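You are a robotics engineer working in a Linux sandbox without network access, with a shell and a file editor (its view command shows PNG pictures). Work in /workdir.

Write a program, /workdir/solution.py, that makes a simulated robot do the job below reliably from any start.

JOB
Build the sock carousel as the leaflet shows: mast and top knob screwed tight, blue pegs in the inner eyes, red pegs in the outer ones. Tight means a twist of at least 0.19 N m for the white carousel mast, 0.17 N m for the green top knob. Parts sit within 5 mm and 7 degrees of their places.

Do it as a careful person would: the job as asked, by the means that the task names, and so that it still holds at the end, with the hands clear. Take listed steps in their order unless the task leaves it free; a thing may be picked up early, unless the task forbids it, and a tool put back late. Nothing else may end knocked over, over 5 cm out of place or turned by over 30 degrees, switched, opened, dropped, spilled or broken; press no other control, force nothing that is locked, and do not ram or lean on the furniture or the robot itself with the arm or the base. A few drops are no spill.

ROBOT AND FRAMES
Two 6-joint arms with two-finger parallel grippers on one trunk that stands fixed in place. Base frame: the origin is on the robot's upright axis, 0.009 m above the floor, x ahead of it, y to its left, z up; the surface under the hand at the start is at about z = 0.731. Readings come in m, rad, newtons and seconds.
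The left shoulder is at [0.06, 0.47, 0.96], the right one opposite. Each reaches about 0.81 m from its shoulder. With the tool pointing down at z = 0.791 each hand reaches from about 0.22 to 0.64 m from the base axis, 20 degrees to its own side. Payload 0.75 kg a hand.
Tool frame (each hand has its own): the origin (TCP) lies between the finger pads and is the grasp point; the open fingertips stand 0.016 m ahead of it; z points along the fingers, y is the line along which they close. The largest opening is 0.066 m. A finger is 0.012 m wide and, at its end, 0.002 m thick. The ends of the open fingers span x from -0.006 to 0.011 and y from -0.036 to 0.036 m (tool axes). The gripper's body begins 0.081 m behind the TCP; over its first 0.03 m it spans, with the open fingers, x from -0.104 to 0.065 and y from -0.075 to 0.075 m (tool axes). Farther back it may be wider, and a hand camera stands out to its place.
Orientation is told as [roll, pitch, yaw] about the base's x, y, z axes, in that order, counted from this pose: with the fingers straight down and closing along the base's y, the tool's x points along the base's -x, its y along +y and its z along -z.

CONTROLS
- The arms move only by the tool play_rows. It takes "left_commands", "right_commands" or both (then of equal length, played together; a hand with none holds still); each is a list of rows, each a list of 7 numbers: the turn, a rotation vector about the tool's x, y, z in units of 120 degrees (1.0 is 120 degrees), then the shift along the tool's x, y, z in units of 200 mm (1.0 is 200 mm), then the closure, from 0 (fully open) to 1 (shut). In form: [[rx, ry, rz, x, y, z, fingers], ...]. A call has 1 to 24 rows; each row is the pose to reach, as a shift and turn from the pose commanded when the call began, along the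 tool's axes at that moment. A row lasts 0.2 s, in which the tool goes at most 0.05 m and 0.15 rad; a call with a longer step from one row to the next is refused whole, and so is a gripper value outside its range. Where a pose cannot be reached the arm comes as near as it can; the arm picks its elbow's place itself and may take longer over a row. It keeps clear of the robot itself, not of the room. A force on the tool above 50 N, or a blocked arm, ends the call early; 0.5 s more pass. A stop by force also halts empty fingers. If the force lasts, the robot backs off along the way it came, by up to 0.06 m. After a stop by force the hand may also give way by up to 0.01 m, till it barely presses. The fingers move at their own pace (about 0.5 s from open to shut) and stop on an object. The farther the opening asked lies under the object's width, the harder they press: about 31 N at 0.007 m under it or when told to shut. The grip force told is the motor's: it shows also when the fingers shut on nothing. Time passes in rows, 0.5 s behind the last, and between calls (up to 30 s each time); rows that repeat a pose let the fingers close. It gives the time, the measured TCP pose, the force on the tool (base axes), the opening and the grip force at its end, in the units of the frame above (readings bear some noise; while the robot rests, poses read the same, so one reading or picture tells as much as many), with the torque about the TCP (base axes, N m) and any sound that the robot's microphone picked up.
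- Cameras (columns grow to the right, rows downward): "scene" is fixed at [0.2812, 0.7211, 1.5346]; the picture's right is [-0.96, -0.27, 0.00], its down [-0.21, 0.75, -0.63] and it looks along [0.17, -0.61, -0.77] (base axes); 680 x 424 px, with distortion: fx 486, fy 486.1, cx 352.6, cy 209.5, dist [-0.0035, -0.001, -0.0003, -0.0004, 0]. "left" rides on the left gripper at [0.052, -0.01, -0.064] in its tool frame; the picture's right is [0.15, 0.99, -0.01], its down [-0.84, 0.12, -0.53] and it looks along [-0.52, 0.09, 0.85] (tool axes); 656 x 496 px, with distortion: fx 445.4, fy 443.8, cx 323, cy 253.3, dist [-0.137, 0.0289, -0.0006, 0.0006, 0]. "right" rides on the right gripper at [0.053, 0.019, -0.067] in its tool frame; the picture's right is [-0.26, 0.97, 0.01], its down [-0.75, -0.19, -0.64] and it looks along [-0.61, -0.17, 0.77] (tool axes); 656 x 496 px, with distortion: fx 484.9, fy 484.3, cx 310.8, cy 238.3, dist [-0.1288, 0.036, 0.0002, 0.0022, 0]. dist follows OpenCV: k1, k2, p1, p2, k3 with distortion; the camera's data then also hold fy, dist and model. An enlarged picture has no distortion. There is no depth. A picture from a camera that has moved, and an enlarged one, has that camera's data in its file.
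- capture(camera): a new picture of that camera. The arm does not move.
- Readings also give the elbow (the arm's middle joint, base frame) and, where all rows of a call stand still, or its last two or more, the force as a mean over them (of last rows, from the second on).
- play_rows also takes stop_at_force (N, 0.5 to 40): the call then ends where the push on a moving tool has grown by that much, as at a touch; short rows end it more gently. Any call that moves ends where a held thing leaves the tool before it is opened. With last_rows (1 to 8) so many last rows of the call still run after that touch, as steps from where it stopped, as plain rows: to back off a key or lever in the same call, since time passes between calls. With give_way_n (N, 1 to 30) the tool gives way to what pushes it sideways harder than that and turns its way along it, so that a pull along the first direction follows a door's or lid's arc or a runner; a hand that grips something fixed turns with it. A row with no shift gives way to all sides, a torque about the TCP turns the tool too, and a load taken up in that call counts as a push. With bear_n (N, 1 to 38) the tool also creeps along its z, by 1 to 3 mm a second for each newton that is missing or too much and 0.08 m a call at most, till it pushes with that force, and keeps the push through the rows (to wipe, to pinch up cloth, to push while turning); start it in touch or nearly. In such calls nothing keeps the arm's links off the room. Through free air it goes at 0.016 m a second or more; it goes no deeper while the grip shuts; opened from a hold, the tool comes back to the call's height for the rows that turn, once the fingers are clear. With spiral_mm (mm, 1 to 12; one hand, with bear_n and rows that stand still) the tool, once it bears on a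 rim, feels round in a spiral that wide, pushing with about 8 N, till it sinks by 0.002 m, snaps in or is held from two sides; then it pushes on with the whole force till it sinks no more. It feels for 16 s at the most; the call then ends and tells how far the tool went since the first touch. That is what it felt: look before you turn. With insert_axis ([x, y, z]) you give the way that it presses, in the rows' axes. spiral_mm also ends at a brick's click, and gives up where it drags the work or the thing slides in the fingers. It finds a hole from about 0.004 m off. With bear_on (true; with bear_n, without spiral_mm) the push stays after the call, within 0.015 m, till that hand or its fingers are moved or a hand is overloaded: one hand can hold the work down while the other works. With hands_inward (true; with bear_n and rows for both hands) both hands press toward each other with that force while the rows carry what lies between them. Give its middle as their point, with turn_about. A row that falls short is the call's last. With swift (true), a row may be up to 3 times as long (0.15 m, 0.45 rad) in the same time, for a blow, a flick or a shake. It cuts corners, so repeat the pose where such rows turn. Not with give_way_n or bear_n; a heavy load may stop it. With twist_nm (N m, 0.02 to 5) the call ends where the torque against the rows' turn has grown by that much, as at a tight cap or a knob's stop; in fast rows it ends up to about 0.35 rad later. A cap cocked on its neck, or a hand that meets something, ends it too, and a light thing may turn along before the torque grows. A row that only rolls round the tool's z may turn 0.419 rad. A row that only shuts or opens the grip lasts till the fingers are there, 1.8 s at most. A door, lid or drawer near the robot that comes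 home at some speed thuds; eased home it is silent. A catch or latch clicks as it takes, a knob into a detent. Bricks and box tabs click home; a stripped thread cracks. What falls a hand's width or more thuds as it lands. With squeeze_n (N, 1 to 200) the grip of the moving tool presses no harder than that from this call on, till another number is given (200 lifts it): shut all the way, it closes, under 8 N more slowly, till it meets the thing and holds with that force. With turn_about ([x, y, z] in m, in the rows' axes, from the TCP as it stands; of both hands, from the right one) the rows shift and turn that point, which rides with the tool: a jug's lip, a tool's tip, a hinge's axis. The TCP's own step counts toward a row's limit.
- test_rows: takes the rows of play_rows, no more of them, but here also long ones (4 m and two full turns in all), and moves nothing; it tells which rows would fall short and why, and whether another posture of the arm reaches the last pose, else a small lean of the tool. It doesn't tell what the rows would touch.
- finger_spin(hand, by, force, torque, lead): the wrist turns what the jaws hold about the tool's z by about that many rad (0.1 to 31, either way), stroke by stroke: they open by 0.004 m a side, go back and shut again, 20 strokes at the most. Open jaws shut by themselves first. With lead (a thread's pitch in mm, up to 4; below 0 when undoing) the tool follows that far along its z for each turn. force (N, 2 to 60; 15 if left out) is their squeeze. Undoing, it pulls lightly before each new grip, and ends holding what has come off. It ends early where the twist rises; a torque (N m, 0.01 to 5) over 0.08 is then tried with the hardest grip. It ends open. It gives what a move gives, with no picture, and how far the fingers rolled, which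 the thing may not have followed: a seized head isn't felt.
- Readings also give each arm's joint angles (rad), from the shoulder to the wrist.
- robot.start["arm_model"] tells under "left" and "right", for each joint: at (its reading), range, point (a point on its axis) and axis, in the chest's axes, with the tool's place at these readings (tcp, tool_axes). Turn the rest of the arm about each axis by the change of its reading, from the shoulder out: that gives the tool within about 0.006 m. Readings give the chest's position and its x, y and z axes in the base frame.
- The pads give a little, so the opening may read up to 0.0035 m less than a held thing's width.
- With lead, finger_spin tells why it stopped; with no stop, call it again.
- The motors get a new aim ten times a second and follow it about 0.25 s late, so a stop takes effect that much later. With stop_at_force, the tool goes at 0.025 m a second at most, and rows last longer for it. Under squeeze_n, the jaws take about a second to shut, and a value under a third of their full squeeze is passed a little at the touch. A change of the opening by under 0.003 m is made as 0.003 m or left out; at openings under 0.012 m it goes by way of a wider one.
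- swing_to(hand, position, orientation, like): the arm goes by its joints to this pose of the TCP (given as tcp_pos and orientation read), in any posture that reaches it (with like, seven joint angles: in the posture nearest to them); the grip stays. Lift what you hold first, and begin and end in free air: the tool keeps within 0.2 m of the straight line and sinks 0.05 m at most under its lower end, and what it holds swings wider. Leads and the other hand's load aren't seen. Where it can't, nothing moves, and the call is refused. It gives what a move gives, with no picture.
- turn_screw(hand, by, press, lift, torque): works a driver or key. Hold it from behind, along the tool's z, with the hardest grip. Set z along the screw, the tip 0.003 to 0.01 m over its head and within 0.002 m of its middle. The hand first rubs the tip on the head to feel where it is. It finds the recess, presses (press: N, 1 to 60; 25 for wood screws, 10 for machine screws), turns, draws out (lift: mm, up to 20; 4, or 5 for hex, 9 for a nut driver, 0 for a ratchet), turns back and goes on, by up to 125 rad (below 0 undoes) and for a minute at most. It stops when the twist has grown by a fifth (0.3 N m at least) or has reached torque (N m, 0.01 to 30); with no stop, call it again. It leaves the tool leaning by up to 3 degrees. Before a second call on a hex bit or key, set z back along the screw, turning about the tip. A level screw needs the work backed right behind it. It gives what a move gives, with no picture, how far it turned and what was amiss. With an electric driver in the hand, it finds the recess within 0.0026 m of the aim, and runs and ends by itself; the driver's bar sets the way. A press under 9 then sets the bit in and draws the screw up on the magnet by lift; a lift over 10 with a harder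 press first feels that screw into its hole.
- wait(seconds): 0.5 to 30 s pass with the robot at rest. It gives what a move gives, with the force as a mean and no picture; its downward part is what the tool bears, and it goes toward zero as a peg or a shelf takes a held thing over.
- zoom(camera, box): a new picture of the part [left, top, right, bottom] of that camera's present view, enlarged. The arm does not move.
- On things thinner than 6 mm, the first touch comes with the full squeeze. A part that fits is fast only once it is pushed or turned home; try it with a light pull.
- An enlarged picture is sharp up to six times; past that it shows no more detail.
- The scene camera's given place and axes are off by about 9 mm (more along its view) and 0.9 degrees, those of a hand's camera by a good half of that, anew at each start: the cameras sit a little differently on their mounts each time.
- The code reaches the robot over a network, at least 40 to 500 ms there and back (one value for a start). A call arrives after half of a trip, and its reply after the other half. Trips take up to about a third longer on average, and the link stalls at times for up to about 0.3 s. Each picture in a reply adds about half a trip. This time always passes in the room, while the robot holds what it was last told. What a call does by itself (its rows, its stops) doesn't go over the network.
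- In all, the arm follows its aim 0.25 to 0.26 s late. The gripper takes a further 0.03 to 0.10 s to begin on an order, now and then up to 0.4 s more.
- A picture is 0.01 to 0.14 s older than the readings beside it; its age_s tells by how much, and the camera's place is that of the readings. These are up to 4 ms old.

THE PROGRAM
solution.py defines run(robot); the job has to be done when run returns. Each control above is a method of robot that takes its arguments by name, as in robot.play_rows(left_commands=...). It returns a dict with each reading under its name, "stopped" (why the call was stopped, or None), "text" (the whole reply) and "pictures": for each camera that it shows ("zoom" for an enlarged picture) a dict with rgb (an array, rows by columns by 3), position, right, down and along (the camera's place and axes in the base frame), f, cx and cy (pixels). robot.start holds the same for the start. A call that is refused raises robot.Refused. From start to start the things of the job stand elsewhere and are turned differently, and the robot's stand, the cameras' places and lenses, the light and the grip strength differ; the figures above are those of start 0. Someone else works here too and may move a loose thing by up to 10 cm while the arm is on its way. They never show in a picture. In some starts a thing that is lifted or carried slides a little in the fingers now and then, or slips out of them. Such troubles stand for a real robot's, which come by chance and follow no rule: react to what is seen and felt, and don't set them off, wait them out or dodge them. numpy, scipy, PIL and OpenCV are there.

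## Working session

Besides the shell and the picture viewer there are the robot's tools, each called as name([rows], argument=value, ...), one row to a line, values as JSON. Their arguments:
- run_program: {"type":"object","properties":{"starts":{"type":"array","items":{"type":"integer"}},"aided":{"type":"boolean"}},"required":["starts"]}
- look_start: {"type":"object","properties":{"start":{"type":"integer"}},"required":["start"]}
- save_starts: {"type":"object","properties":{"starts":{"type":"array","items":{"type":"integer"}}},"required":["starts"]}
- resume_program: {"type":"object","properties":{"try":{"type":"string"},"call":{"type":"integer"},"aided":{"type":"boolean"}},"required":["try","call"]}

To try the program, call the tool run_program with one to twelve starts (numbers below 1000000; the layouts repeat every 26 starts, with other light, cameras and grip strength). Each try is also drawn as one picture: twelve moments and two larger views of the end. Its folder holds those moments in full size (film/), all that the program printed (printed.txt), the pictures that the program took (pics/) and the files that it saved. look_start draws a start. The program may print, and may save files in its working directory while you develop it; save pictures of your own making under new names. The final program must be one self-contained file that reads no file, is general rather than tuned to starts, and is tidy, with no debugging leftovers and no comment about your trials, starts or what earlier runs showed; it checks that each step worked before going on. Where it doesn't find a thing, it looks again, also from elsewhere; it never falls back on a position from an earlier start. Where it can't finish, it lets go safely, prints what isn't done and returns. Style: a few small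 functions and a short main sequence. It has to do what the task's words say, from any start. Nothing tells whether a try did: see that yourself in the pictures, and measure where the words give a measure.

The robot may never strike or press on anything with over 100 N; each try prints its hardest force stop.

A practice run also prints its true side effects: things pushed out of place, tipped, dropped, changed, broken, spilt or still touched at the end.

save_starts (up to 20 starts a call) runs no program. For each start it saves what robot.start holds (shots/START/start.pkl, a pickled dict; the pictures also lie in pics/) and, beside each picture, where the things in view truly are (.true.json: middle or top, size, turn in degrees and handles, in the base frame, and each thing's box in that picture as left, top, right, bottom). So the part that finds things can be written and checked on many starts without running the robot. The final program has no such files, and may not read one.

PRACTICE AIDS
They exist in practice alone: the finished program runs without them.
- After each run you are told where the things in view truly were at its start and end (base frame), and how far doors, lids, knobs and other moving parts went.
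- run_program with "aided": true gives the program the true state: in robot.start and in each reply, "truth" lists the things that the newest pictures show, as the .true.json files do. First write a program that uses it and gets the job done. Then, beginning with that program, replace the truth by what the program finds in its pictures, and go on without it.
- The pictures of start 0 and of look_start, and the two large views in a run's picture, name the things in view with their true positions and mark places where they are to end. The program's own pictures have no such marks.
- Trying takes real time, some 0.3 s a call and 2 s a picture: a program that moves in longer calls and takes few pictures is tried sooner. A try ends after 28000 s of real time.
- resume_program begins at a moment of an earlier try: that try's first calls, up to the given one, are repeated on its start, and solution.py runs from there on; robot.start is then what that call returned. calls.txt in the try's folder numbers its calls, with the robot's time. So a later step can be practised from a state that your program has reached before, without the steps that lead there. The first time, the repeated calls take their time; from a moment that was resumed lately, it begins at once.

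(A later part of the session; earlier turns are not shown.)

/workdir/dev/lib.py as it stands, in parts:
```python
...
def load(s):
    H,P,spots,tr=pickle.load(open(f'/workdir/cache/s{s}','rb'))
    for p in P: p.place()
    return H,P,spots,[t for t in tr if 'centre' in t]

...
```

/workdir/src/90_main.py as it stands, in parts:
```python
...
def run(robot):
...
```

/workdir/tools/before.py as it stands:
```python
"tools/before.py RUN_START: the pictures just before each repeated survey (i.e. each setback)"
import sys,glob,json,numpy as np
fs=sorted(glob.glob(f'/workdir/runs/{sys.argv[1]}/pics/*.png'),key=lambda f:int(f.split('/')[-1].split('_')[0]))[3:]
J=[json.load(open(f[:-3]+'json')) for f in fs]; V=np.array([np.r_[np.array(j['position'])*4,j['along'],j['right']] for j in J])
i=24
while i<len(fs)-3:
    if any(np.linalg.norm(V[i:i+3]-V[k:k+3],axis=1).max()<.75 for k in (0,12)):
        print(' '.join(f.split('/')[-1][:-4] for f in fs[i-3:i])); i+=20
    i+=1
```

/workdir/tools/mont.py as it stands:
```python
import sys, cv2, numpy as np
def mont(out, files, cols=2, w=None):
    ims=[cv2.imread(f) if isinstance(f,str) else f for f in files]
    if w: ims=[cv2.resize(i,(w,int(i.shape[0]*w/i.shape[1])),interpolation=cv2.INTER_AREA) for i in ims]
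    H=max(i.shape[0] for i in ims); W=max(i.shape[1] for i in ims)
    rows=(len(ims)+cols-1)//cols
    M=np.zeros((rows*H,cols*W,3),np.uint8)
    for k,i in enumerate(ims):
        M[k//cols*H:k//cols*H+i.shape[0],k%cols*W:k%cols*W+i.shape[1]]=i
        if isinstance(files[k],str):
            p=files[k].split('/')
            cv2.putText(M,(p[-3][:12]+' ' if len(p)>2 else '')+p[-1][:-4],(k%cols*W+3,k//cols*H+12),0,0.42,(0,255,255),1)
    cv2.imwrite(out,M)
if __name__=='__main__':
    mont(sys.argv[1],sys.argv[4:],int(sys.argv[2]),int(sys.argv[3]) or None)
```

run_program(starts=[212,213,214,215,216,217,218,219,220,221,222,223])

```text
start 212: the program ran to its end; ended at 2361 s after 1330 calls; force stops 0; side effects: none; picture: runs/052_start212/film.png
truly, at the start (base frame, m): weighted carousel foot middle [0.444, 0.089, 0.761], turned 27.0 degrees; black thrust collar middle [0.559, 0.273, 0.748], turned -22.0 degrees; green square hub middle [0.556, 0.348, 0.757], turned 45.0 degrees; white carousel arm middle [0.344, 0.378, 0.76], turned -101.0 degrees; blue swivel peg middle [0.314, -0.106, 0.781], turned -90.0 degrees; red swivel peg middle [0.399, -0.106, 0.781], turned 121.0 degrees; white carousel arm middle [0.383, 0.364, 0.758], turned 75.0 degrees; blue swivel peg middle [0.398, -0.242, 0.781], turned -167.0 degrees; red swivel peg middle [0.314, -0.197, 0.781], turned 144.0 degrees; white carousel arm middle [0.443, 0.359, 0.758], turned 85.0 degrees; blue swivel peg middle [0.399, -0.152, 0.781], turned -27.0 degrees; red swivel peg middle [0.399, -0.197, 0.781], turned 100.0 degrees; white carousel arm middle [0.483, 0.34, 0.76], turned 72.0 degrees; blue swivel peg middle [0.314, -0.242, 0.781], turned -90.0 degrees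; red swivel peg middle [0.314, -0.151, 0.781], turned -67.0 degrees; white carousel mast middle [0.543, -0.357, 0.755], turned -20.0 degrees
truly, at the end (base frame, m): weighted carousel foot middle [0.31, 0.053, 0.761], turned 26.0 degrees; green square hub middle [0.31, 0.053, 0.921], turned 152.0 degrees; white carousel arm middle [0.276, -0.011, 0.926], turned -118.0 degrees; blue swivel peg middle [0.373, 0.019, 0.919], turned 17.0 degrees; red swivel peg middle [0.368, 0.159, 0.917], turned -42.0 degrees; white carousel arm middle [0.345, 0.117, 0.926], turned 62.0 degrees; blue swivel peg middle [0.276, -0.009, 0.919], turned -102.0 degrees; red swivel peg middle [0.253, -0.053, 0.917], turned 166.0 degrees; white carousel arm middle [0.246, 0.088, 0.926], turned 152.0 degrees; blue swivel peg middle [0.344, 0.115, 0.919], turned 164.0 degrees; red swivel peg middle [0.417, -0.004, 0.917], turned -163.0 degrees; white carousel arm middle [0.375, 0.018, 0.926], turned -28.0 degrees; blue swivel peg middle [0.248, 0.087, 0.919], turned -34.0 degrees; red swivel peg middle [0.204, 0.11, 0.917], turned -46.0 degrees; white carousel mast middle [0.31, 0.053, 0.863], turned 162.0 degrees; green top knob middle [0.31, 0.053, 0.956], turned -130.0 degrees
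The carousel is built.

start 213: the program ran to its end; ended at 2836 s after 1476 calls; force stops 0; side effects: none; picture: runs/052_start213/film.png
truly, at the start (base frame, m): weighted carousel foot middle [0.436, -0.018, 0.768], turned 69.0 degrees; black thrust collar middle [0.591, 0.216, 0.753], turned -91.0 degrees; green square hub middle [0.596, 0.291, 0.763], turned 90.0 degrees; white carousel arm middle [0.354, 0.294, 0.763], turned 85.0 degrees; blue swivel peg middle [0.279, -0.153, 0.79], turned 169.0 degrees; red swivel peg middle [0.342, -0.32, 0.79], turned -52.0 degrees; white carousel arm middle [0.406, 0.281, 0.764], turned 86.0 degrees; blue swivel peg middle [0.352, -0.27, 0.79], turned 86.0 degrees; red swivel peg middle [0.362, -0.221, 0.79], turned 53.0 degrees; white carousel arm middle [0.457, 0.269, 0.766], turned -95.0 degrees; blue swivel peg middle [0.259, -0.252, 0.79], turned -74.0 degrees; red swivel peg middle [0.249, -0.301, 0.79], turned 10.0 degrees; white carousel arm middle [0.51, 0.253, 0.766], turned 85.0 degrees; blue swivel peg middle [0.372, -0.171, 0.79], turned 0.0 degrees; red swivel peg middle [0.269, -0.202, 0.79], turned 117.0 degrees; white carousel mast middle [0.404, -0.395, 0.846], turned -56.0 degrees
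truly, at the end (base frame, m): weighted carousel foot middle [0.321, 0.048, 0.768], turned 68.0 degrees; green square hub middle [0.321, 0.049, 0.946], turned -128.0 degrees; white carousel arm middle [0.371, 0.113, 0.952], turned 52.0 degrees; blue swivel peg middle [0.384, -0.001, 0.945], turned -105.0 degrees; red swivel peg middle [0.215, 0.132, 0.943], turned -7.0 degrees; white carousel arm middle [0.257, 0.099, 0.952], turned 142.0 degrees; blue swivel peg middle [0.259, 0.097, 0.944], turned -24.0 degrees; red swivel peg middle [0.405, 0.155, 0.943], turned -173.0 degrees; white carousel arm middle [0.385, -0.002, 0.952], turned -38.0 degrees; blue swivel peg middle [0.272, -0.014, 0.944], turned 35.0 degrees; red swivel peg middle [0.238, -0.057, 0.943], turned -47.0 degrees; white carousel arm middle [0.271, -0.016, 0.952], turned -128.0 degrees; blue swivel peg middle [0.37, 0.111, 0.945], turned 143.0 degrees; red swivel peg middle [0.427, -0.035, 0.943], turned -83.0 degrees; white carousel mast middle [0.321, 0.048, 0.882], turned -118.0 degrees; green top knob middle [0.321, 0.048, 0.985], turned -51.0 degrees
Setback (green hub): the part slipped out of the fingers
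Setback (white arms): the part slipped out of the fingers
The carousel is built.

start 214: the program ran to its end; ended at 2434 s after 1301 calls; force stops 0; side effects: none; picture: runs/052_start214/film.png
truly, at the start (base frame, m): weighted carousel foot middle [0.476, 0.031, 0.76], turned 57.0 degrees; black thrust collar middle [0.617, 0.25, 0.746], turned 179.0 degrees; green square hub middle [0.622, 0.334, 0.755], turned -173.0 degrees; white carousel arm middle [0.416, 0.352, 0.758], turned -106.0 degrees; blue swivel peg middle [0.349, -0.106, 0.779], turned -82.0 degrees; red swivel peg middle [0.337, -0.15, 0.779], turned 113.0 degrees; white carousel arm middle [0.461, 0.339, 0.758], turned -106.0 degrees; blue swivel peg middle [0.287, -0.251, 0.776], turned -165.0 degrees; red swivel peg middle [0.42, -0.172, 0.779], turned 146.0 degrees; white carousel arm middle [0.513, 0.331, 0.756], turned 71.0 degrees; blue swivel peg middle [0.432, -0.128, 0.779], turned -44.0 degrees; red swivel peg middle [0.408, -0.217, 0.779], turned 130.0 degrees; white carousel arm middle [0.55, 0.313, 0.756], turned 74.0 degrees; blue swivel peg middle [0.421, -0.25, 0.776], turned 145.0 degrees; red swivel peg middle [0.325, -0.194, 0.779], turned 5.0 degrees; white carousel mast middle [0.4, -0.332, 0.753], turned -20.0 degrees
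truly, at the end (base frame, m): weighted carousel foot middle [0.369, 0.058, 0.76], turned 51.0 degrees; green square hub middle [0.37, 0.059, 0.921], turned 73.0 degrees; white carousel arm middle [0.392, 0.129, 0.926], turned 73.0 degrees; blue swivel peg middle [0.391, 0.128, 0.92], turned -151.0 degrees; red swivel peg middle [0.333, -0.058, 0.917], turned 15.0 degrees; white carousel arm middle [0.44, 0.036, 0.926], turned -17.0 degrees; blue swivel peg middle [0.301, 0.08, 0.919], turned -23.0 degrees; red swivel peg middle [0.253, 0.096, 0.918], turned 48.0 degrees; white carousel arm middle [0.347, -0.012, 0.926], turned -107.0 degrees; blue swivel peg middle [0.348, -0.01, 0.919], turned 148.0 degrees; red swivel peg middle [0.406, 0.176, 0.918], turned 26.0 degrees; white carousel arm middle [0.299, 0.081, 0.926], turned 163.0 degrees; blue swivel peg middle [0.438, 0.037, 0.92], turned -62.0 degrees; red swivel peg middle [0.486, 0.022, 0.917], turned 98.0 degrees; white carousel mast middle [0.369, 0.058, 0.863], turned -3.0 degrees; green top knob middle [0.369, 0.058, 0.957], turned -112.0 degrees
The carousel is built.

start 215: the program ran to its end; ended at 2041 s after 1162 calls; force stops 0; side effects: none; picture: runs/052_start215/film.png
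truly, at the start (base frame, m): weighted carousel foot middle [0.43, -0.05, 0.759], turned 7.0 degrees; black thrust collar middle [0.527, 0.129, 0.744], turned -96.0 degrees; green square hub middle [0.534, 0.204, 0.754], turned 81.0 degrees; white carousel arm middle [0.298, 0.183, 0.757], turned 88.0 degrees; blue swivel peg middle [0.287, -0.245, 0.782], turned -10.0 degrees; red swivel peg middle [0.284, -0.349, 0.782], turned -178.0 degrees; white carousel arm middle [0.348, 0.206, 0.754], turned 83.0 degrees; blue swivel peg middle [0.381, -0.352, 0.782], turned -83.0 degrees; red swivel peg middle [0.384, -0.248, 0.782], turned 133.0 degrees; white carousel arm middle [0.398, 0.171, 0.757], turned 88.0 degrees; blue swivel peg middle [0.359, -0.316, 0.777], turned 49.0 degrees; red swivel peg middle [0.285, -0.297, 0.782], turned 125.0 degrees; white carousel arm middle [0.462, 0.173, 0.757], turned -99.0 degrees; blue swivel peg middle [0.257, -0.394, 0.777], turned -6.0 degrees; red swivel peg middle [0.351, -0.402, 0.777], turned 46.0 degrees; white carousel mast middle [0.474, -0.459, 0.751], turned -80.0 degrees
truly, at the end (base frame, m): weighted carousel foot middle [0.317, -0.044, 0.759], turned 7.0 degrees; green square hub middle [0.318, -0.044, 0.942], turned 69.0 degrees; white carousel arm middle [0.239, -0.014, 0.948], turned 159.0 degrees; blue swivel peg middle [0.242, -0.014, 0.941], turned 27.0 degrees; red swivel peg middle [0.188, 0.007, 0.939], turned -176.0 degrees; white carousel arm middle [0.396, -0.075, 0.948], turned -21.0 degrees; blue swivel peg middle [0.287, -0.12, 0.941], turned 85.0 degrees; red swivel peg middle [0.446, -0.095, 0.938], turned -114.0 degrees; white carousel arm middle [0.287, -0.122, 0.949], turned -111.0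 degrees; blue swivel peg middle [0.348, 0.032, 0.941], turned 129.0 degrees; red swivel peg middle [0.267, -0.173, 0.939], turned -167.0 degrees; white carousel arm middle [0.349, 0.034, 0.948], turned 69.0 degrees; blue swivel peg middle [0.393, -0.074, 0.94], turned -15.0 degrees; red swivel peg middle [0.369, 0.085, 0.939], turned 21.0 degrees; white carousel mast middle [0.317, -0.044, 0.876], turned -179.0 degrees; green top knob middle [0.317, -0.044, 0.983], turned 53.0 degrees
The carousel is built.

start 216: the program ran to its end; ended at 3891 s after 1958 calls; force stops 0; side effects: none; picture: runs/052_start216/film.png
truly, at the start (base frame, m): weighted carousel foot middle [0.538, 0.006, 0.765], turned -103.0 degrees; black thrust collar middle [0.516, 0.232, 0.752], turned 4.0 degrees; green square hub middle [0.5, 0.331, 0.76], turned -79.0 degrees; white carousel arm middle [0.321, 0.235, 0.763], turned -79.0 degrees; blue swivel peg middle [0.45, -0.255, 0.78], turned -13.0 degrees; red swivel peg middle [0.47, -0.201, 0.784], turned -85.0 degrees; white carousel arm middle [0.375, 0.246, 0.761], turned 103.0 degrees; blue swivel peg middle [0.412, -0.243, 0.781], turned -32.0 degrees; red swivel peg middle [0.362, -0.215, 0.78], turned -174.0 degrees; white carousel arm middle [0.412, 0.27, 0.76], turned 105.0 degrees; blue swivel peg middle [0.395, -0.297, 0.784], turned -85.0 degrees; red swivel peg middle [0.478, -0.29, 0.784], turned 129.0 degrees; white carousel arm middle [0.45, 0.272, 0.76], turned 103.0 degrees; blue swivel peg middle [0.399, -0.341, 0.784], turned -85.0 degrees; red swivel peg middle [0.482, -0.334, 0.784], turned -85.0 degrees; white carousel mast middle [0.582, -0.309, 0.837], turned -26.0 degrees
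truly, at the end (base frame, m): weighted carousel foot middle [0.359, 0.073, 0.771], turned -108.0 degrees; black thrust collar middle [0.362, 0.06, 0.91], turned 82.0 degrees; green square hub middle [0.362, 0.059, 0.927], turned 147.0 degrees; white carousel arm middle [0.323, -0.001, 0.927], turned -123.0 degrees; blue swivel peg middle [0.4, 0.118, 0.93], turned -166.0 degrees; red swivel peg middle [0.297, -0.04, 0.916], turned -68.0 degrees; white carousel arm middle [0.401, 0.119, 0.936], turned 57.0 degrees; blue swivel peg middle [0.42, 0.021, 0.921], turned 24.0 degrees; red swivel peg middle [0.426, 0.159, 0.931], turned 42.0 degrees; white carousel arm middle [0.422, 0.02, 0.927], turned -33.0 degrees; blue swivel peg middle [0.303, 0.097, 0.93], turned -5.0 degrees; red swivel peg middle [0.461, -0.005, 0.916], turned -126.0 degrees; white carousel arm middle [0.301, 0.098, 0.936], turned 147.0 degrees; blue swivel peg middle [0.324, 0.001, 0.921], turned -19.0 degrees; red swivel peg middle [0.262, 0.124, 0.931], turned -11.0 degrees; white carousel mast middle [0.361, 0.064, 0.87], turned 165.0 degrees
Setback (green knob): a part is not where it was
Setback (red pegs): the carousel is not where it was
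Setback (red pegs): the carousel is not where it was
Setback (red pegs): the carousel is not where it was
Setback (red pegs): the carousel is not where it was
Setback (red pegs): the carousel is not where it was
Setback (red pegs): the carousel is not where it was
Setback (red pegs): the carousel is not where it was
Giving up: the carousel is not where it was. Not done: red pegs, the last check of tightness.

start 217: the program ran to its end; ended at 3617 s after 2123 calls; force stops 0; side effects: none; picture: runs/052_start217/film.png
truly, at the start (base frame, m): weighted carousel foot middle [0.383, -0.08, 0.758], turned -120.0 degrees; black thrust collar middle [0.498, 0.13, 0.745], turned 22.0 degrees; green square hub middle [0.487, 0.257, 0.754], turned -93.0 degrees; white carousel arm middle [0.3, 0.186, 0.757], turned 83.0 degrees; blue swivel peg middle [0.404, -0.277, 0.777], turned -163.0 degrees; red swivel peg middle [0.32, -0.28, 0.777], turned -37.0 degrees; white carousel arm middle [0.341, 0.203, 0.757], turned -89.0 degrees; blue swivel peg middle [0.379, -0.235, 0.774], turned 101.0 degrees; red swivel peg middle [0.319, -0.235, 0.777], turned -18.0 degrees; white carousel arm middle [0.391, 0.196, 0.756], turned 89.0 degrees; blue swivel peg middle [0.322, -0.324, 0.777], turned -88.0 degrees; red swivel peg middle [0.406, -0.321, 0.777], turned -65.0 degrees; white carousel arm middle [0.437, 0.169, 0.757], turned 87.0 degrees; blue swivel peg middle [0.324, -0.369, 0.777], turned -88.0 degrees; red swivel peg middle [0.407, -0.366, 0.777], turned 79.0 degrees; white carousel mast middle [0.456, -0.436, 0.752], turned -7.0 degrees
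truly, at the end (base frame, m): weighted carousel foot middle [0.299, -0.053, 0.758], turned -124.0 degrees; green square hub middle [0.299, -0.053, 0.916], turned -155.0 degrees; white carousel arm middle [0.364, -0.022, 0.92], turned 25.0 degrees; blue swivel peg middle [0.362, -0.023, 0.914], turned -25.0 degrees; red swivel peg middle [0.19, -0.103, 0.913], turned 10.0 degrees; white carousel arm middle [0.268, 0.012, 0.92], turned 115.0 degrees; blue swivel peg middle [0.328, -0.117, 0.914], turned -98.0 degrees; red swivel peg middle [0.349, -0.161, 0.913], turned -104.0 degrees; white carousel arm middle [0.233, -0.084, 0.92], turned -155.0 degrees; blue swivel peg middle [0.235, -0.083, 0.914], turned -66.0 degrees; red swivel peg middle [0.407, -0.002, 0.912], turned 52.0 degrees; white carousel arm middle [0.329, -0.118, 0.92], turned -65.0 degrees; blue swivel peg middle [0.268, 0.011, 0.915], turned -31.0 degrees; red swivel peg middle [0.247, 0.057, 0.913], turned -40.0 degrees; white carousel mast middle [0.299, -0.053, 0.858], turned -168.0 degrees; green top knob middle [0.299, -0.053, 0.95], turned 82.0 degrees
Setback (green hub): a part is not where it was
Setback (red pegs): the peg would not go home
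Setback (red pegs): the peg would not go home
Setback (red pegs): the peg would not go home
The carousel is built.

start 218: the program ran to its end; ended at 2359 s after 1269 calls; force stops 0; side effects: none; picture: runs/052_start218/film.png
truly, at the start (base frame, m): weighted carousel foot middle [0.403, 0.082, 0.762], turned -111.0 degrees; black thrust collar middle [0.514, 0.279, 0.747], turned 139.0 degrees; green square hub middle [0.476, -0.111, 0.757], turned -154.0 degrees; white carousel arm middle [0.264, 0.344, 0.76], turned -91.0 degrees; blue swivel peg middle [0.392, -0.159, 0.784], turned -15.0 degrees; red swivel peg middle [0.387, -0.108, 0.784], turned 155.0 degrees; white carousel arm middle [0.317, 0.331, 0.76], turned 73.0 degrees; blue swivel peg middle [0.298, -0.168, 0.784], turned -84.0 degrees; red swivel peg middle [0.293, -0.118, 0.784], turned -40.0 degrees; white carousel arm middle [0.377, 0.353, 0.757], turned 98.0 degrees; blue swivel peg middle [0.397, -0.209, 0.784], turned -91.0 degrees; red swivel peg middle [0.303, -0.218, 0.784], turned -94.0 degrees; white carousel arm middle [0.439, 0.346, 0.756], turned 107.0 degrees; blue swivel peg middle [0.309, -0.269, 0.784], turned -84.0 degrees; red swivel peg middle [0.397, -0.308, 0.754], turned 28.0 degrees; white carousel mast middle [0.429, -0.306, 0.839], turned -157.0 degrees
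truly, at the end (base frame, m): weighted carousel foot middle [0.303, 0.049, 0.762], turned -109.0 degrees; green square hub middle [0.303, 0.049, 0.94], turned 138.0 degrees; white carousel arm middle [0.243, 0.103, 0.945], turned 138.0 degrees; blue swivel peg middle [0.251, -0.011, 0.937], turned 2.0 degrees; red swivel peg middle [0.203, 0.138, 0.936], turned 137.0 degrees; white carousel arm middle [0.25, -0.013, 0.945], turned -132.0 degrees; blue swivel peg middle [0.357, 0.108, 0.939], turned -174.0 degrees; red swivel peg middle [0.214, -0.053, 0.936], turned 33.0 degrees; white carousel arm middle [0.364, -0.006, 0.945], turned -42.0 degrees; blue swivel peg middle [0.363, -0.005, 0.938], turned -22.0 degrees; red swivel peg middle [0.405, -0.042, 0.936], turned -20.0 degrees; white carousel arm middle [0.358, 0.109, 0.946], turned 48.0 degrees; blue swivel peg middle [0.245, 0.101, 0.938], turned 81.0 degrees; red swivel peg middle [0.394, 0.15, 0.937], turned 174.0 degrees; white carousel mast middle [0.303, 0.049, 0.875], turned 38.0 degrees; green top knob middle [0.303, 0.049, 0.979], turned -131.0 degrees
Setback (green hub): a part is not where it was
The carousel is built.

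start 219: the program ran to its end; ended at 2294 s after 1347 calls; force stops 0; side effects: none; picture: runs/052_start219/film.png
truly, at the start (base frame, m): weighted carousel foot middle [0.465, 0.032, 0.774], turned 176.0 degrees; black thrust collar middle [0.522, 0.295, 0.759], turned 131.0 degrees; green square hub middle [0.508, 0.389, 0.769], turned 74.0 degrees; white carousel arm middle [0.277, 0.33, 0.772], turned -89.0 degrees; blue swivel peg middle [0.32, -0.125, 0.797], turned -87.0 degrees; red swivel peg middle [0.324, -0.229, 0.797], turned -29.0 degrees; white carousel arm middle [0.331, 0.331, 0.772], turned -89.0 degrees; blue swivel peg middle [0.327, -0.281, 0.797], turned 31.0 degrees; red swivel peg middle [0.419, -0.173, 0.797], turned 101.0 degrees; white carousel arm middle [0.385, 0.331, 0.77], turned 91.0 degrees; blue swivel peg middle [0.417, -0.121, 0.797], turned -134.0 degrees; red swivel peg middle [0.421, -0.224, 0.797], turned 161.0 degrees; white carousel arm middle [0.431, 0.318, 0.772], turned 82.0 degrees; blue swivel peg middle [0.424, -0.276, 0.797], turned -157.0 degrees; red swivel peg middle [0.322, -0.177, 0.797], turned 164.0 degrees; white carousel mast middle [0.516, -0.289, 0.858], turned 50.0 degrees
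truly, at the end (base frame, m): weighted carousel foot middle [0.316, 0.044, 0.774], turned 178.0 degrees; green square hub middle [0.316, 0.044, 0.957], turned 10.0 degrees; white carousel arm middle [0.398, 0.059, 0.963], turned 10.0 degrees; blue swivel peg middle [0.302, 0.124, 0.955], turned 128.0 degrees; red swivel peg middle [0.34, -0.093, 0.953], turned -21.0 degrees; white carousel arm middle [0.302, 0.127, 0.963], turned 100.0 degrees; blue swivel peg middle [0.33, -0.036, 0.955], turned -169.0 degrees; red swivel peg middle [0.452, 0.068, 0.953], turned 22.0 degrees; white carousel arm middle [0.233, 0.03, 0.963], turned -170.0 degrees; blue swivel peg middle [0.395, 0.058, 0.955], turned 59.0 degrees; red swivel peg middle [0.179, 0.02, 0.954], turned -17.0 degrees; white carousel arm middle [0.33, -0.038, 0.963], turned -80.0 degrees; blue swivel peg middle [0.235, 0.03, 0.955], turned 133.0 degrees; white carousel mast middle [0.316, 0.044, 0.89], turned -118.0 degrees; green top knob middle [0.316, 0.044, 0.997], turned -148.0 degrees; carousel arm tray middle [0.407, 0.331, 0.765], turned -89.0 degrees
Setback (green hub): a part is not where it was
The carousel is built.

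start 220: the program ran to its end; ended at 2304 s after 1395 calls; force stops 0; side effects: none; picture: runs/052_start220/film.png
truly, at the start (base frame, m): weighted carousel foot middle [0.531, -0.085, 0.77], turned -93.0 degrees; black thrust collar middle [0.586, 0.129, 0.755], turned -1.0 degrees; green square hub middle [0.507, -0.264, 0.765], turned -59.0 degrees; white carousel arm middle [0.355, 0.231, 0.768], turned -95.0 degrees; blue swivel peg middle [0.424, -0.382, 0.79], turned 135.0 degrees; red swivel peg middle [0.417, -0.238, 0.79], turned -87.0 degrees; white carousel arm middle [0.405, 0.226, 0.768], turned -95.0 degrees; blue swivel peg middle [0.33, -0.29, 0.79], turned -87.0 degrees; red swivel peg middle [0.419, -0.286, 0.79], turned -87.0 degrees; white carousel arm middle [0.458, 0.236, 0.764], turned 85.0 degrees; blue swivel peg middle [0.422, -0.334, 0.79], turned -148.0 degrees; red swivel peg middle [0.332, -0.338, 0.79], turned 113.0 degrees; white carousel arm middle [0.506, 0.202, 0.768], turned -119.0 degrees; blue swivel peg middle [0.334, -0.386, 0.79], turned -102.0 degrees; red swivel peg middle [0.328, -0.242, 0.79], turned 5.0 degrees; white carousel mast middle [0.483, -0.463, 0.763], turned -110.0 degrees
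truly, at the end (base frame, m): weighted carousel foot middle [0.356, -0.064, 0.77], turned -99.0 degrees; green square hub middle [0.356, -0.063, 0.939], turned -95.0 degrees; white carousel arm middle [0.363, 0.014, 0.944], turned 85.0 degrees; blue swivel peg middle [0.431, -0.069, 0.937], turned -58.0 degrees; red swivel peg middle [0.346, -0.191, 0.936], turned -80.0 degrees; white carousel arm middle [0.279, -0.057, 0.944], turned 175.0 degrees; blue swivel peg middle [0.35, -0.139, 0.938], turned 119.0 degrees; red swivel peg middle [0.367, 0.065, 0.936], turned 51.0 degrees; white carousel arm middle [0.434, -0.069, 0.944], turned -5.0 degrees; blue swivel peg middle [0.363, 0.013, 0.938], turned 52.0 degrees; red swivel peg middle [0.228, -0.053, 0.936], turned 126.0 degrees; white carousel arm middle [0.35, -0.141, 0.944], turned -95.0 degrees; blue swivel peg middle [0.282, -0.058, 0.937], turned -47.0 degrees; red swivel peg middle [0.484, -0.074, 0.935], turned -147.0 degrees; white carousel mast middle [0.356, -0.064, 0.877], turned -112.0 degrees; green top knob middle [0.356, -0.064, 0.976], turned -18.0 degrees
Setback (white mast): the carousel is not where it was
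The carousel is built.

start 221: the program ran to its end; ended at 5851 s after 2796 calls; force stops 1, the hardest at 50 N; side effects: none; picture: runs/052_start221/film.png
truly, at the start (base frame, m): weighted carousel foot middle [0.427, 0.046, 0.769], turned -55.0 degrees; black thrust collar middle [0.516, 0.27, 0.755], turned -47.0 degrees; green square hub middle [0.576, -0.13, 0.764], turned -68.0 degrees; white carousel arm middle [0.284, 0.287, 0.765], turned 92.0 degrees; blue swivel peg middle [0.382, -0.14, 0.788], turned -79.0 degrees; red swivel peg middle [0.473, -0.168, 0.788], turned 103.0 degrees; white carousel arm middle [0.336, 0.293, 0.765], turned 91.0 degrees; blue swivel peg middle [0.49, -0.256, 0.788], turned 22.0 degrees; red swivel peg middle [0.408, -0.272, 0.788], turned -78.0 degrees; white carousel arm middle [0.374, 0.281, 0.767], turned 91.0 degrees; blue swivel peg middle [0.474, -0.102, 0.784], turned 17.0 degrees; red swivel peg middle [0.482, -0.212, 0.788], turned -79.0 degrees; white carousel arm middle [0.425, 0.305, 0.767], turned 110.0 degrees; blue swivel peg middle [0.391, -0.184, 0.788], turned -90.0 degrees; red swivel peg middle [0.399, -0.228, 0.788], turned -75.0 degrees; white carousel mast middle [0.522, -0.314, 0.762], turned -179.0 degrees
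truly, at the end (base frame, m): weighted carousel foot middle [0.357, 0.45, 0.776], turned -81.0 degrees; green square hub middle [0.353, 0.466, 0.933], turned 74.0 degrees; white carousel arm middle [0.332, 0.398, 0.944], turned -106.0 degrees; blue swivel peg middle [0.373, 0.534, 0.925], turned 155.0 degrees; red swivel peg middle [0.468, 0.432, 0.935], turned -165.0 degrees; white carousel arm middle [0.422, 0.447, 0.941], turned -16.0 degrees; blue swivel peg middle [0.284, 0.487, 0.93], turned -80.0 degrees; white carousel arm middle [0.284, 0.487, 0.934], turned 164.0 degrees; blue swivel peg middle [0.421, 0.446, 0.935], turned 143.0 degrees; red swivel peg middle [0.239, 0.5, 0.924], turned -180.0 degrees; white carousel arm middle [0.373, 0.536, 0.931], turned 74.0 degrees; blue swivel peg middle [0.333, 0.399, 0.938], turned -178.0 degrees; red swivel peg middle [0.319, 0.352, 0.94], turned -79.0 degrees; white carousel mast middle [0.355, 0.46, 0.876], turned 150.0 degrees; green top knob middle [0.353, 0.469, 0.967], turned 162.0 degrees; carousel arm tray middle [0.394, 0.308, 0.76], turned -78.0 degrees
Setback (green knob): the carousel is not where it was
Setback (green knob): the left arm was stopped: stopped in row 6 (left hand): the force on the tool passed its limit at 50 N (the readings are from after the stop); the commanded pose is now the measured one
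Setback (blue pegs): the peg would not go home
Setback (blue pegs): the peg would not go home
Setback (red pegs): the carousel is not where it was
Setback (red pegs): the carousel is not where it was
Setback (red pegs): the carousel is not where it was
Setback (red pegs): the carousel is not where it was
Setback (red pegs): the carousel is not where it was
Setback (red pegs): the carousel is not where it was
Setback (red pegs): the carousel is not where it was
Giving up: the carousel is not where it was. Not done: red pegs, the last check of tightness.

start 222: the program ran to its end; ended at 2742 s after 1513 calls; force stops 0; side effects: none; picture: runs/052_start222/film.png
truly, at the start (base frame, m): weighted carousel foot middle [0.508, -0.095, 0.757], turned 88.0 degrees; black thrust collar middle [0.572, 0.155, 0.742], turned 39.0 degrees; green square hub middle [0.59, 0.233, 0.752], turned -122.0 degrees; white carousel arm middle [0.354, 0.243, 0.751], turned 99.0 degrees; blue swivel peg middle [0.339, -0.315, 0.774], turned 52.0 degrees; red swivel peg middle [0.405, -0.344, 0.775], turned 47.0 degrees; white carousel arm middle [0.414, 0.233, 0.752], turned 76.0 degrees; blue swivel peg middle [0.449, -0.278, 0.778], turned -127.0 degrees; red swivel peg middle [0.465, -0.349, 0.774], turned -5.0 degrees; white carousel arm middle [0.465, 0.187, 0.755], turned 100.0 degrees; blue swivel peg middle [0.409, -0.408, 0.778], turned -64.0 degrees; red swivel peg middle [0.43, -0.453, 0.778], turned -148.0 degrees; white carousel arm middle [0.507, 0.218, 0.752], turned 87.0 degrees; blue swivel peg middle [0.514, -0.412, 0.778], turned -108.0 degrees; red swivel peg middle [0.478, -0.39, 0.774], turned -70.0 degrees; white carousel mast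 middle [0.482, -0.441, 0.837], turned -160.0 degrees
truly, at the end (base frame, m): weighted carousel foot middle [0.387, -0.076, 0.757], turned 84.0 degrees; green square hub middle [0.387, -0.076, 0.932], turned 155.0 degrees; white carousel arm middle [0.421, -0.003, 0.938], turned 65.0 degrees; blue swivel peg middle [0.316, -0.042, 0.931], turned 11.0 degrees; red swivel peg middle [0.508, -0.13, 0.929], turned 129.0 degrees; white carousel arm middle [0.46, -0.109, 0.938], turned -25.0 degrees; blue swivel peg middle [0.355, -0.147, 0.93], turned -17.0 degrees; red swivel peg middle [0.332, -0.197, 0.928], turned -60.0 degrees; white carousel arm middle [0.354, -0.149, 0.938], turned -115.0 degrees; blue swivel peg middle [0.42, -0.004, 0.931], turned -23.0 degrees; red swivel peg middle [0.267, -0.02, 0.928], turned -140.0 degrees; white carousel arm middle [0.314, -0.042, 0.938], turned 155.0 degrees; blue swivel peg middle [0.459, -0.108, 0.93], turned 26.0 degrees; red swivel peg middle [0.443, 0.046, 0.929], turned -9.0 degrees; white carousel mast middle [0.387, -0.076, 0.868], turned 31.0 degrees; green top knob middle [0.387, -0.076, 0.971], turned -12.0 degrees
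Setback (white arms): the part slipped out of the fingers
The carousel is built.

start 223: the program ran to its end; ended at 2488 s after 1255 calls; force stops 0; side effects: none; picture: runs/052_start223/film.png
truly, at the start (base frame, m): weighted carousel foot middle [0.462, 0.088, 0.763], turned -12.0 degrees; black thrust collar middle [0.526, 0.328, 0.749], turned 5.0 degrees; green square hub middle [0.54, 0.406, 0.758], turned 110.0 degrees; white carousel arm middle [0.335, 0.38, 0.761], turned -91.0 degrees; blue swivel peg middle [0.431, -0.196, 0.783], turned 144.0 degrees; red swivel peg middle [0.427, -0.104, 0.783], turned -86.0 degrees; white carousel arm middle [0.383, 0.378, 0.761], turned -91.0 degrees; blue swivel peg middle [0.361, -0.141, 0.78], turned 70.0 degrees; red swivel peg middle [0.315, -0.111, 0.779], turned -143.0 degrees; white carousel arm middle [0.431, 0.377, 0.761], turned -91.0 degrees; blue swivel peg middle [0.429, -0.15, 0.783], turned -104.0 degrees; red swivel peg middle [0.345, -0.2, 0.783], turned 65.0 degrees; white carousel arm middle [0.473, 0.364, 0.761], turned -76.0 degrees; blue swivel peg middle [0.347, -0.246, 0.783], turned 63.0 degrees; red swivel peg middle [0.433, -0.242, 0.783], turned 5.0 degrees; white carousel mast middle [0.523, -0.306, 0.756], turned 177.0 degrees
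truly, at the end (base frame, m): weighted carousel foot middle [0.314, 0.061, 0.763], turned -13.0 degrees; green square hub middle [0.314, 0.06, 0.925], turned 63.0 degrees; white carousel arm middle [0.28, -0.006, 0.931], turned -117.0 degrees; blue swivel peg middle [0.249, 0.093, 0.924], turned 121.0 degrees; red swivel peg middle [0.204, 0.116, 0.922], turned 62.0 degrees; white carousel arm middle [0.348, 0.127, 0.931], turned 63.0 degrees; blue swivel peg middle [0.346, 0.124, 0.924], turned -118.0 degrees; red swivel peg middle [0.258, -0.049, 0.922], turned -73.0 degrees; white carousel arm middle [0.248, 0.094, 0.931], turned 153.0 degrees; blue swivel peg middle [0.281, -0.004, 0.924], turned -99.0 degrees; red swivel peg middle [0.423, 0.004, 0.922], turned 167.0 degrees; white carousel arm middle [0.38, 0.026, 0.931], turned -27.0 degrees; blue swivel peg middle [0.378, 0.028, 0.924], turned 179.0 degrees; red swivel peg middle [0.37, 0.17, 0.922], turned -153.0 degrees; white carousel mast middle [0.314, 0.061, 0.867], turned 150.0 degrees; green top knob middle [0.314, 0.061, 0.961], turned -69.0 degrees
The carousel is built.
```

```bash
cd /workdir; python tools/before.py 052_start216; echo; python tools/before.py 052_start221; echo; python tools/before.py 052_start217
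```

```text
508_left 513_left 519_right
1383_left 1389_left 1413_left
1567_left 1573_left 1593_left
1673_left 1676_left 1680_left
1765_left 1769_left 1773_left
1851_right 1855_right 1859_right
1940_right 1944_right 1948_right

602_left 614_left 658_left
1269_left 1271_left 1296_left
1540_left 1542_left 1566_left
2196_left 2203_left 2254_left
2382_left 2388_left 2422_left
2539_left 2542_left 2545_left
2628_left 2631_left 2634_left
2729_left 2732_left 2736_left
2820_left 2823_left 2826_left

304_left 308_left 312_left
1267_right 1269_right 1291_right
1546_right 1548_right 1573_right
1828_right 1830_right 1854_right
```

View /workdir/runs/052_start216/film.png

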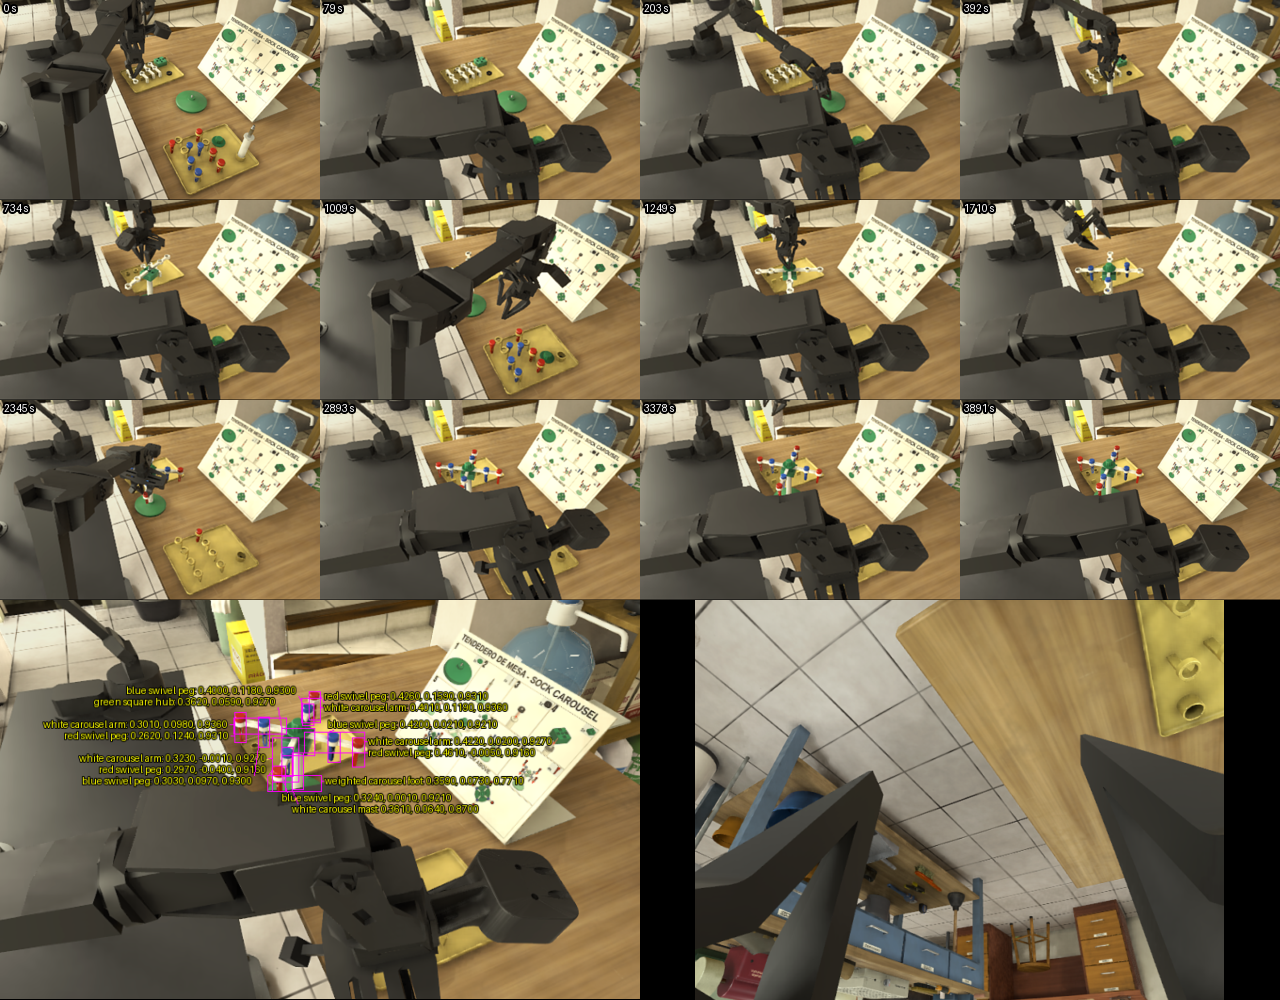

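View /workdir/runs/052_start221/film.png

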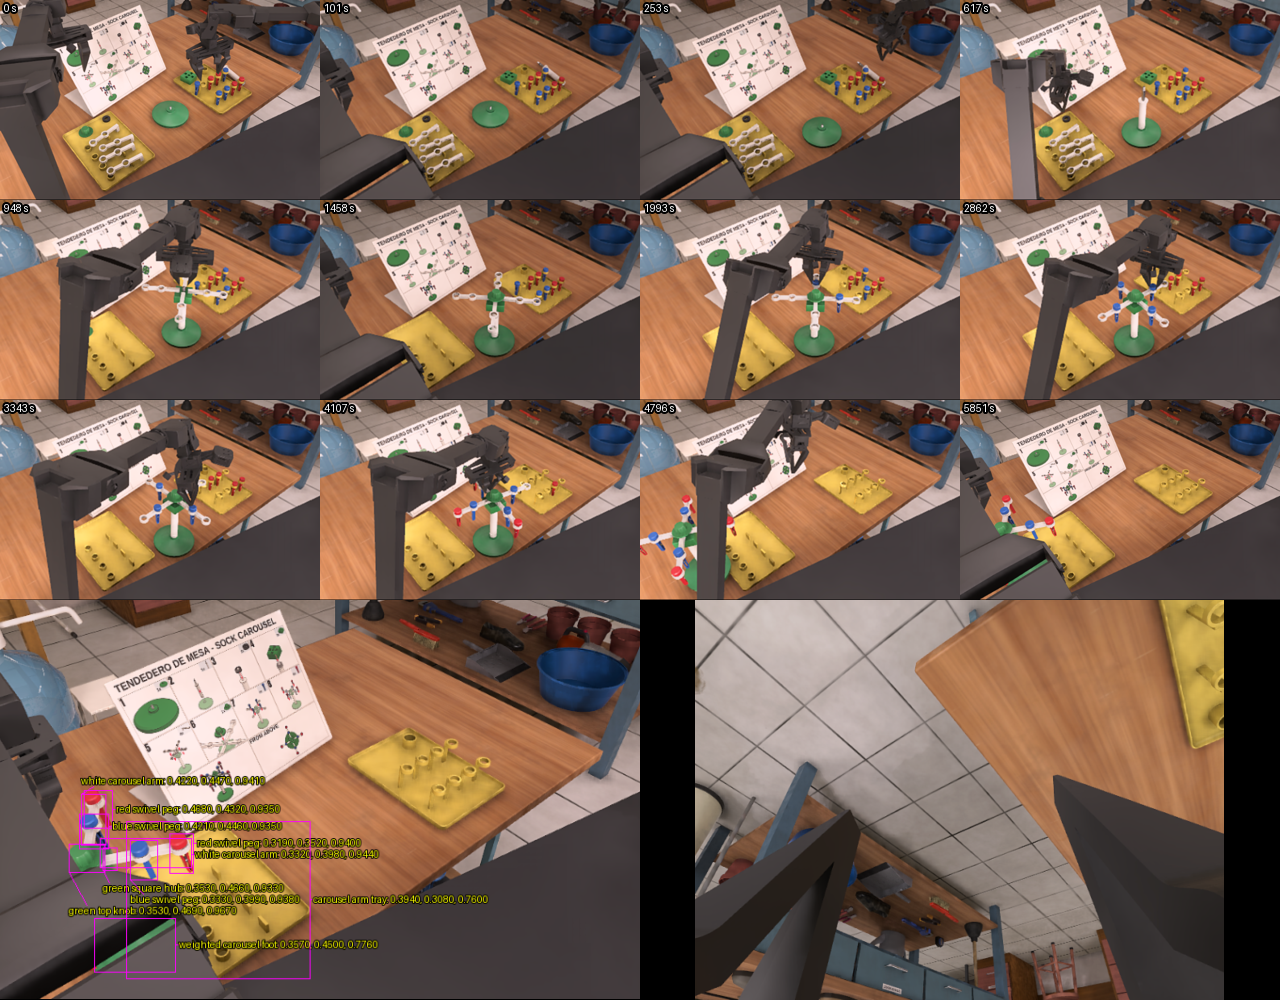

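```bash
cd /workdir; cat > tools/span.py <<'E'
"tools/span.py RUN_START A B [cols width]: montage of the pictures numbered A..B -> view/a.png"
import sys,glob,json,subprocess,numpy as np
fs=sorted(glob.glob(f'/workdir/runs/{sys.argv[1]}/pics/*.png'),key=lambda f:int(f.split('/')[-1].split('_')[0]))
fs=[f for f in fs if int(sys.argv[2])<=int(f.split('/')[-1].split('_')[0])<=int(sys.argv[3])]
for f in fs:
    j=json.load(open(f[:-3]+'json')); print(f.split('/')[-1][:-4],np.round(j['position'],3),np.round(j['along'],2))
subprocess.run(['python','/workdir/tools/mont.py','/workdir/view/'+(sys.argv[6] if len(sys.argv)>6 else 'a')+'.png',*(sys.argv[4:6] or ['4','400']),*fs])
E
python tools/span.py 052_start221 2150 2262 4 400
```

```text
2154_right [ 0.281 -0.068  1.037] [ 0.41  0.57 -0.71]
2158_right [ 0.276 -0.075  1.077] [ 0.4   0.57 -0.72]
2161_right [ 0.272 -0.074  1.097] [ 0.43  0.53 -0.73]
2163_right [ 0.277 -0.068  1.064] [ 0.43  0.53 -0.73]
2189_right [ 0.271 -0.075  1.055] [ 0.45  0.54 -0.71]
2194_left [0.325 0.052 1.098] [-0.13  0.51 -0.85]
2196_left [0.323 0.053 1.064] [-0.13  0.51 -0.85]
2203_left [0.265 0.112 1.035] [ 0.54 -0.17 -0.82]
2254_left [0.283 0.134 1.089] [ 0.36 -0.37 -0.86]
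2257_left [0.256 0.585 1.133] [ 0.29 -0.33 -0.9 ]
2260_left [0.395 0.441 1.176] [ 0.23 -0.49 -0.84]
```

View /workdir/view/a.png

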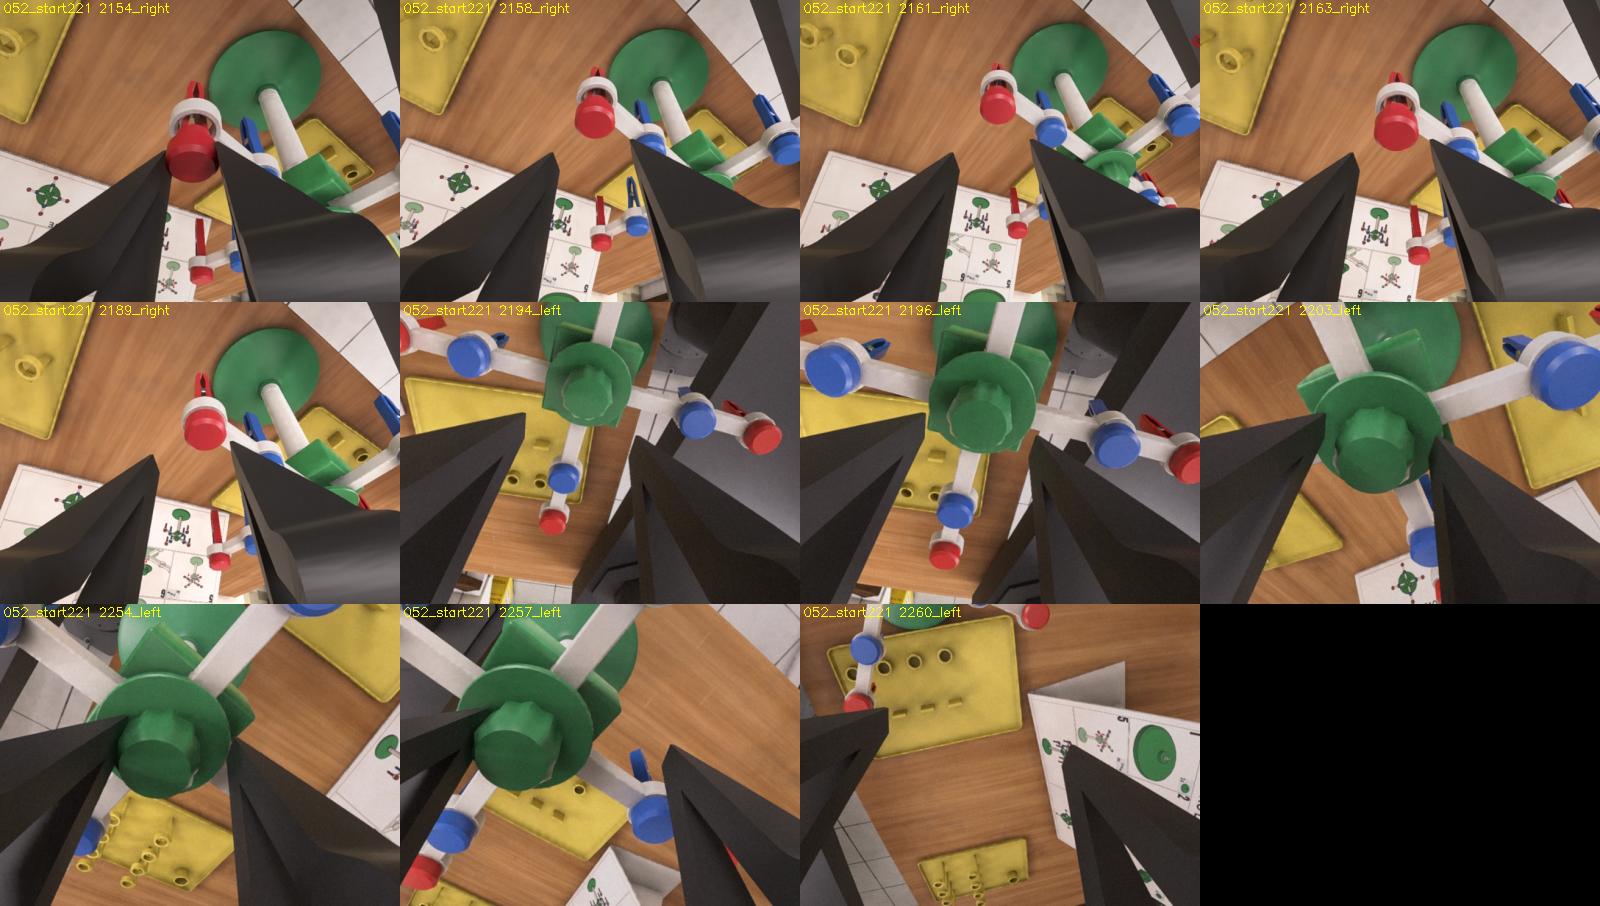

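```bash
cd /workdir; python tools/span.py 052_start216 1370 1425 4 400 a; python tools/span.py 052_start221 565 672 4 400 b
```

```text
1376_right [ 0.274 -0.133  1.043] [ 0.47  0.58 -0.66]
1381_left [ 0.375 -0.012  1.102] [-0.15  0.5  -0.86]
1383_left [ 0.375 -0.012  1.065] [-0.15  0.5  -0.85]
1389_left [0.299 0.049 1.035] [ 0.55 -0.19 -0.81]
1413_left [0.299 0.052 1.084] [ 0.5  -0.24 -0.83]
1416_left [0.213 0.573 1.118] [ 0.26 -0.41 -0.88]
1419_left [0.386 0.436 1.147] [ 0.06 -0.52 -0.85]
1422_left [0.314 0.176 1.185] [ 0.28 -0.3  -0.91]
1425_left [0.318 0.326 1.165] [ 0.3   0.2  -0.93]
568_left [0.341 0.007 1.042] [-0.12  0.51 -0.85]
579_left [0.34  0.008 1.042] [-0.12  0.51 -0.85]
589_left [0.34  0.008 1.038] [-0.12  0.51 -0.85]
602_left [0.34  0.009 1.038] [-0.13  0.51 -0.85]
614_left [0.281 0.068 1.037] [ 0.54 -0.18 -0.82]
658_left [0.299 0.088 1.084] [ 0.39 -0.34 -0.85]
663_left [0.237 0.584 1.066] [-0.08 -0.34 -0.94]
666_left [0.378 0.408 1.187] [ 0.13 -0.4  -0.91]
669_left [0.335 0.156 1.198] [ 0.41 -0.22 -0.88]
672_left [0.304 0.334 1.164] [ 0.28  0.19 -0.94]
```

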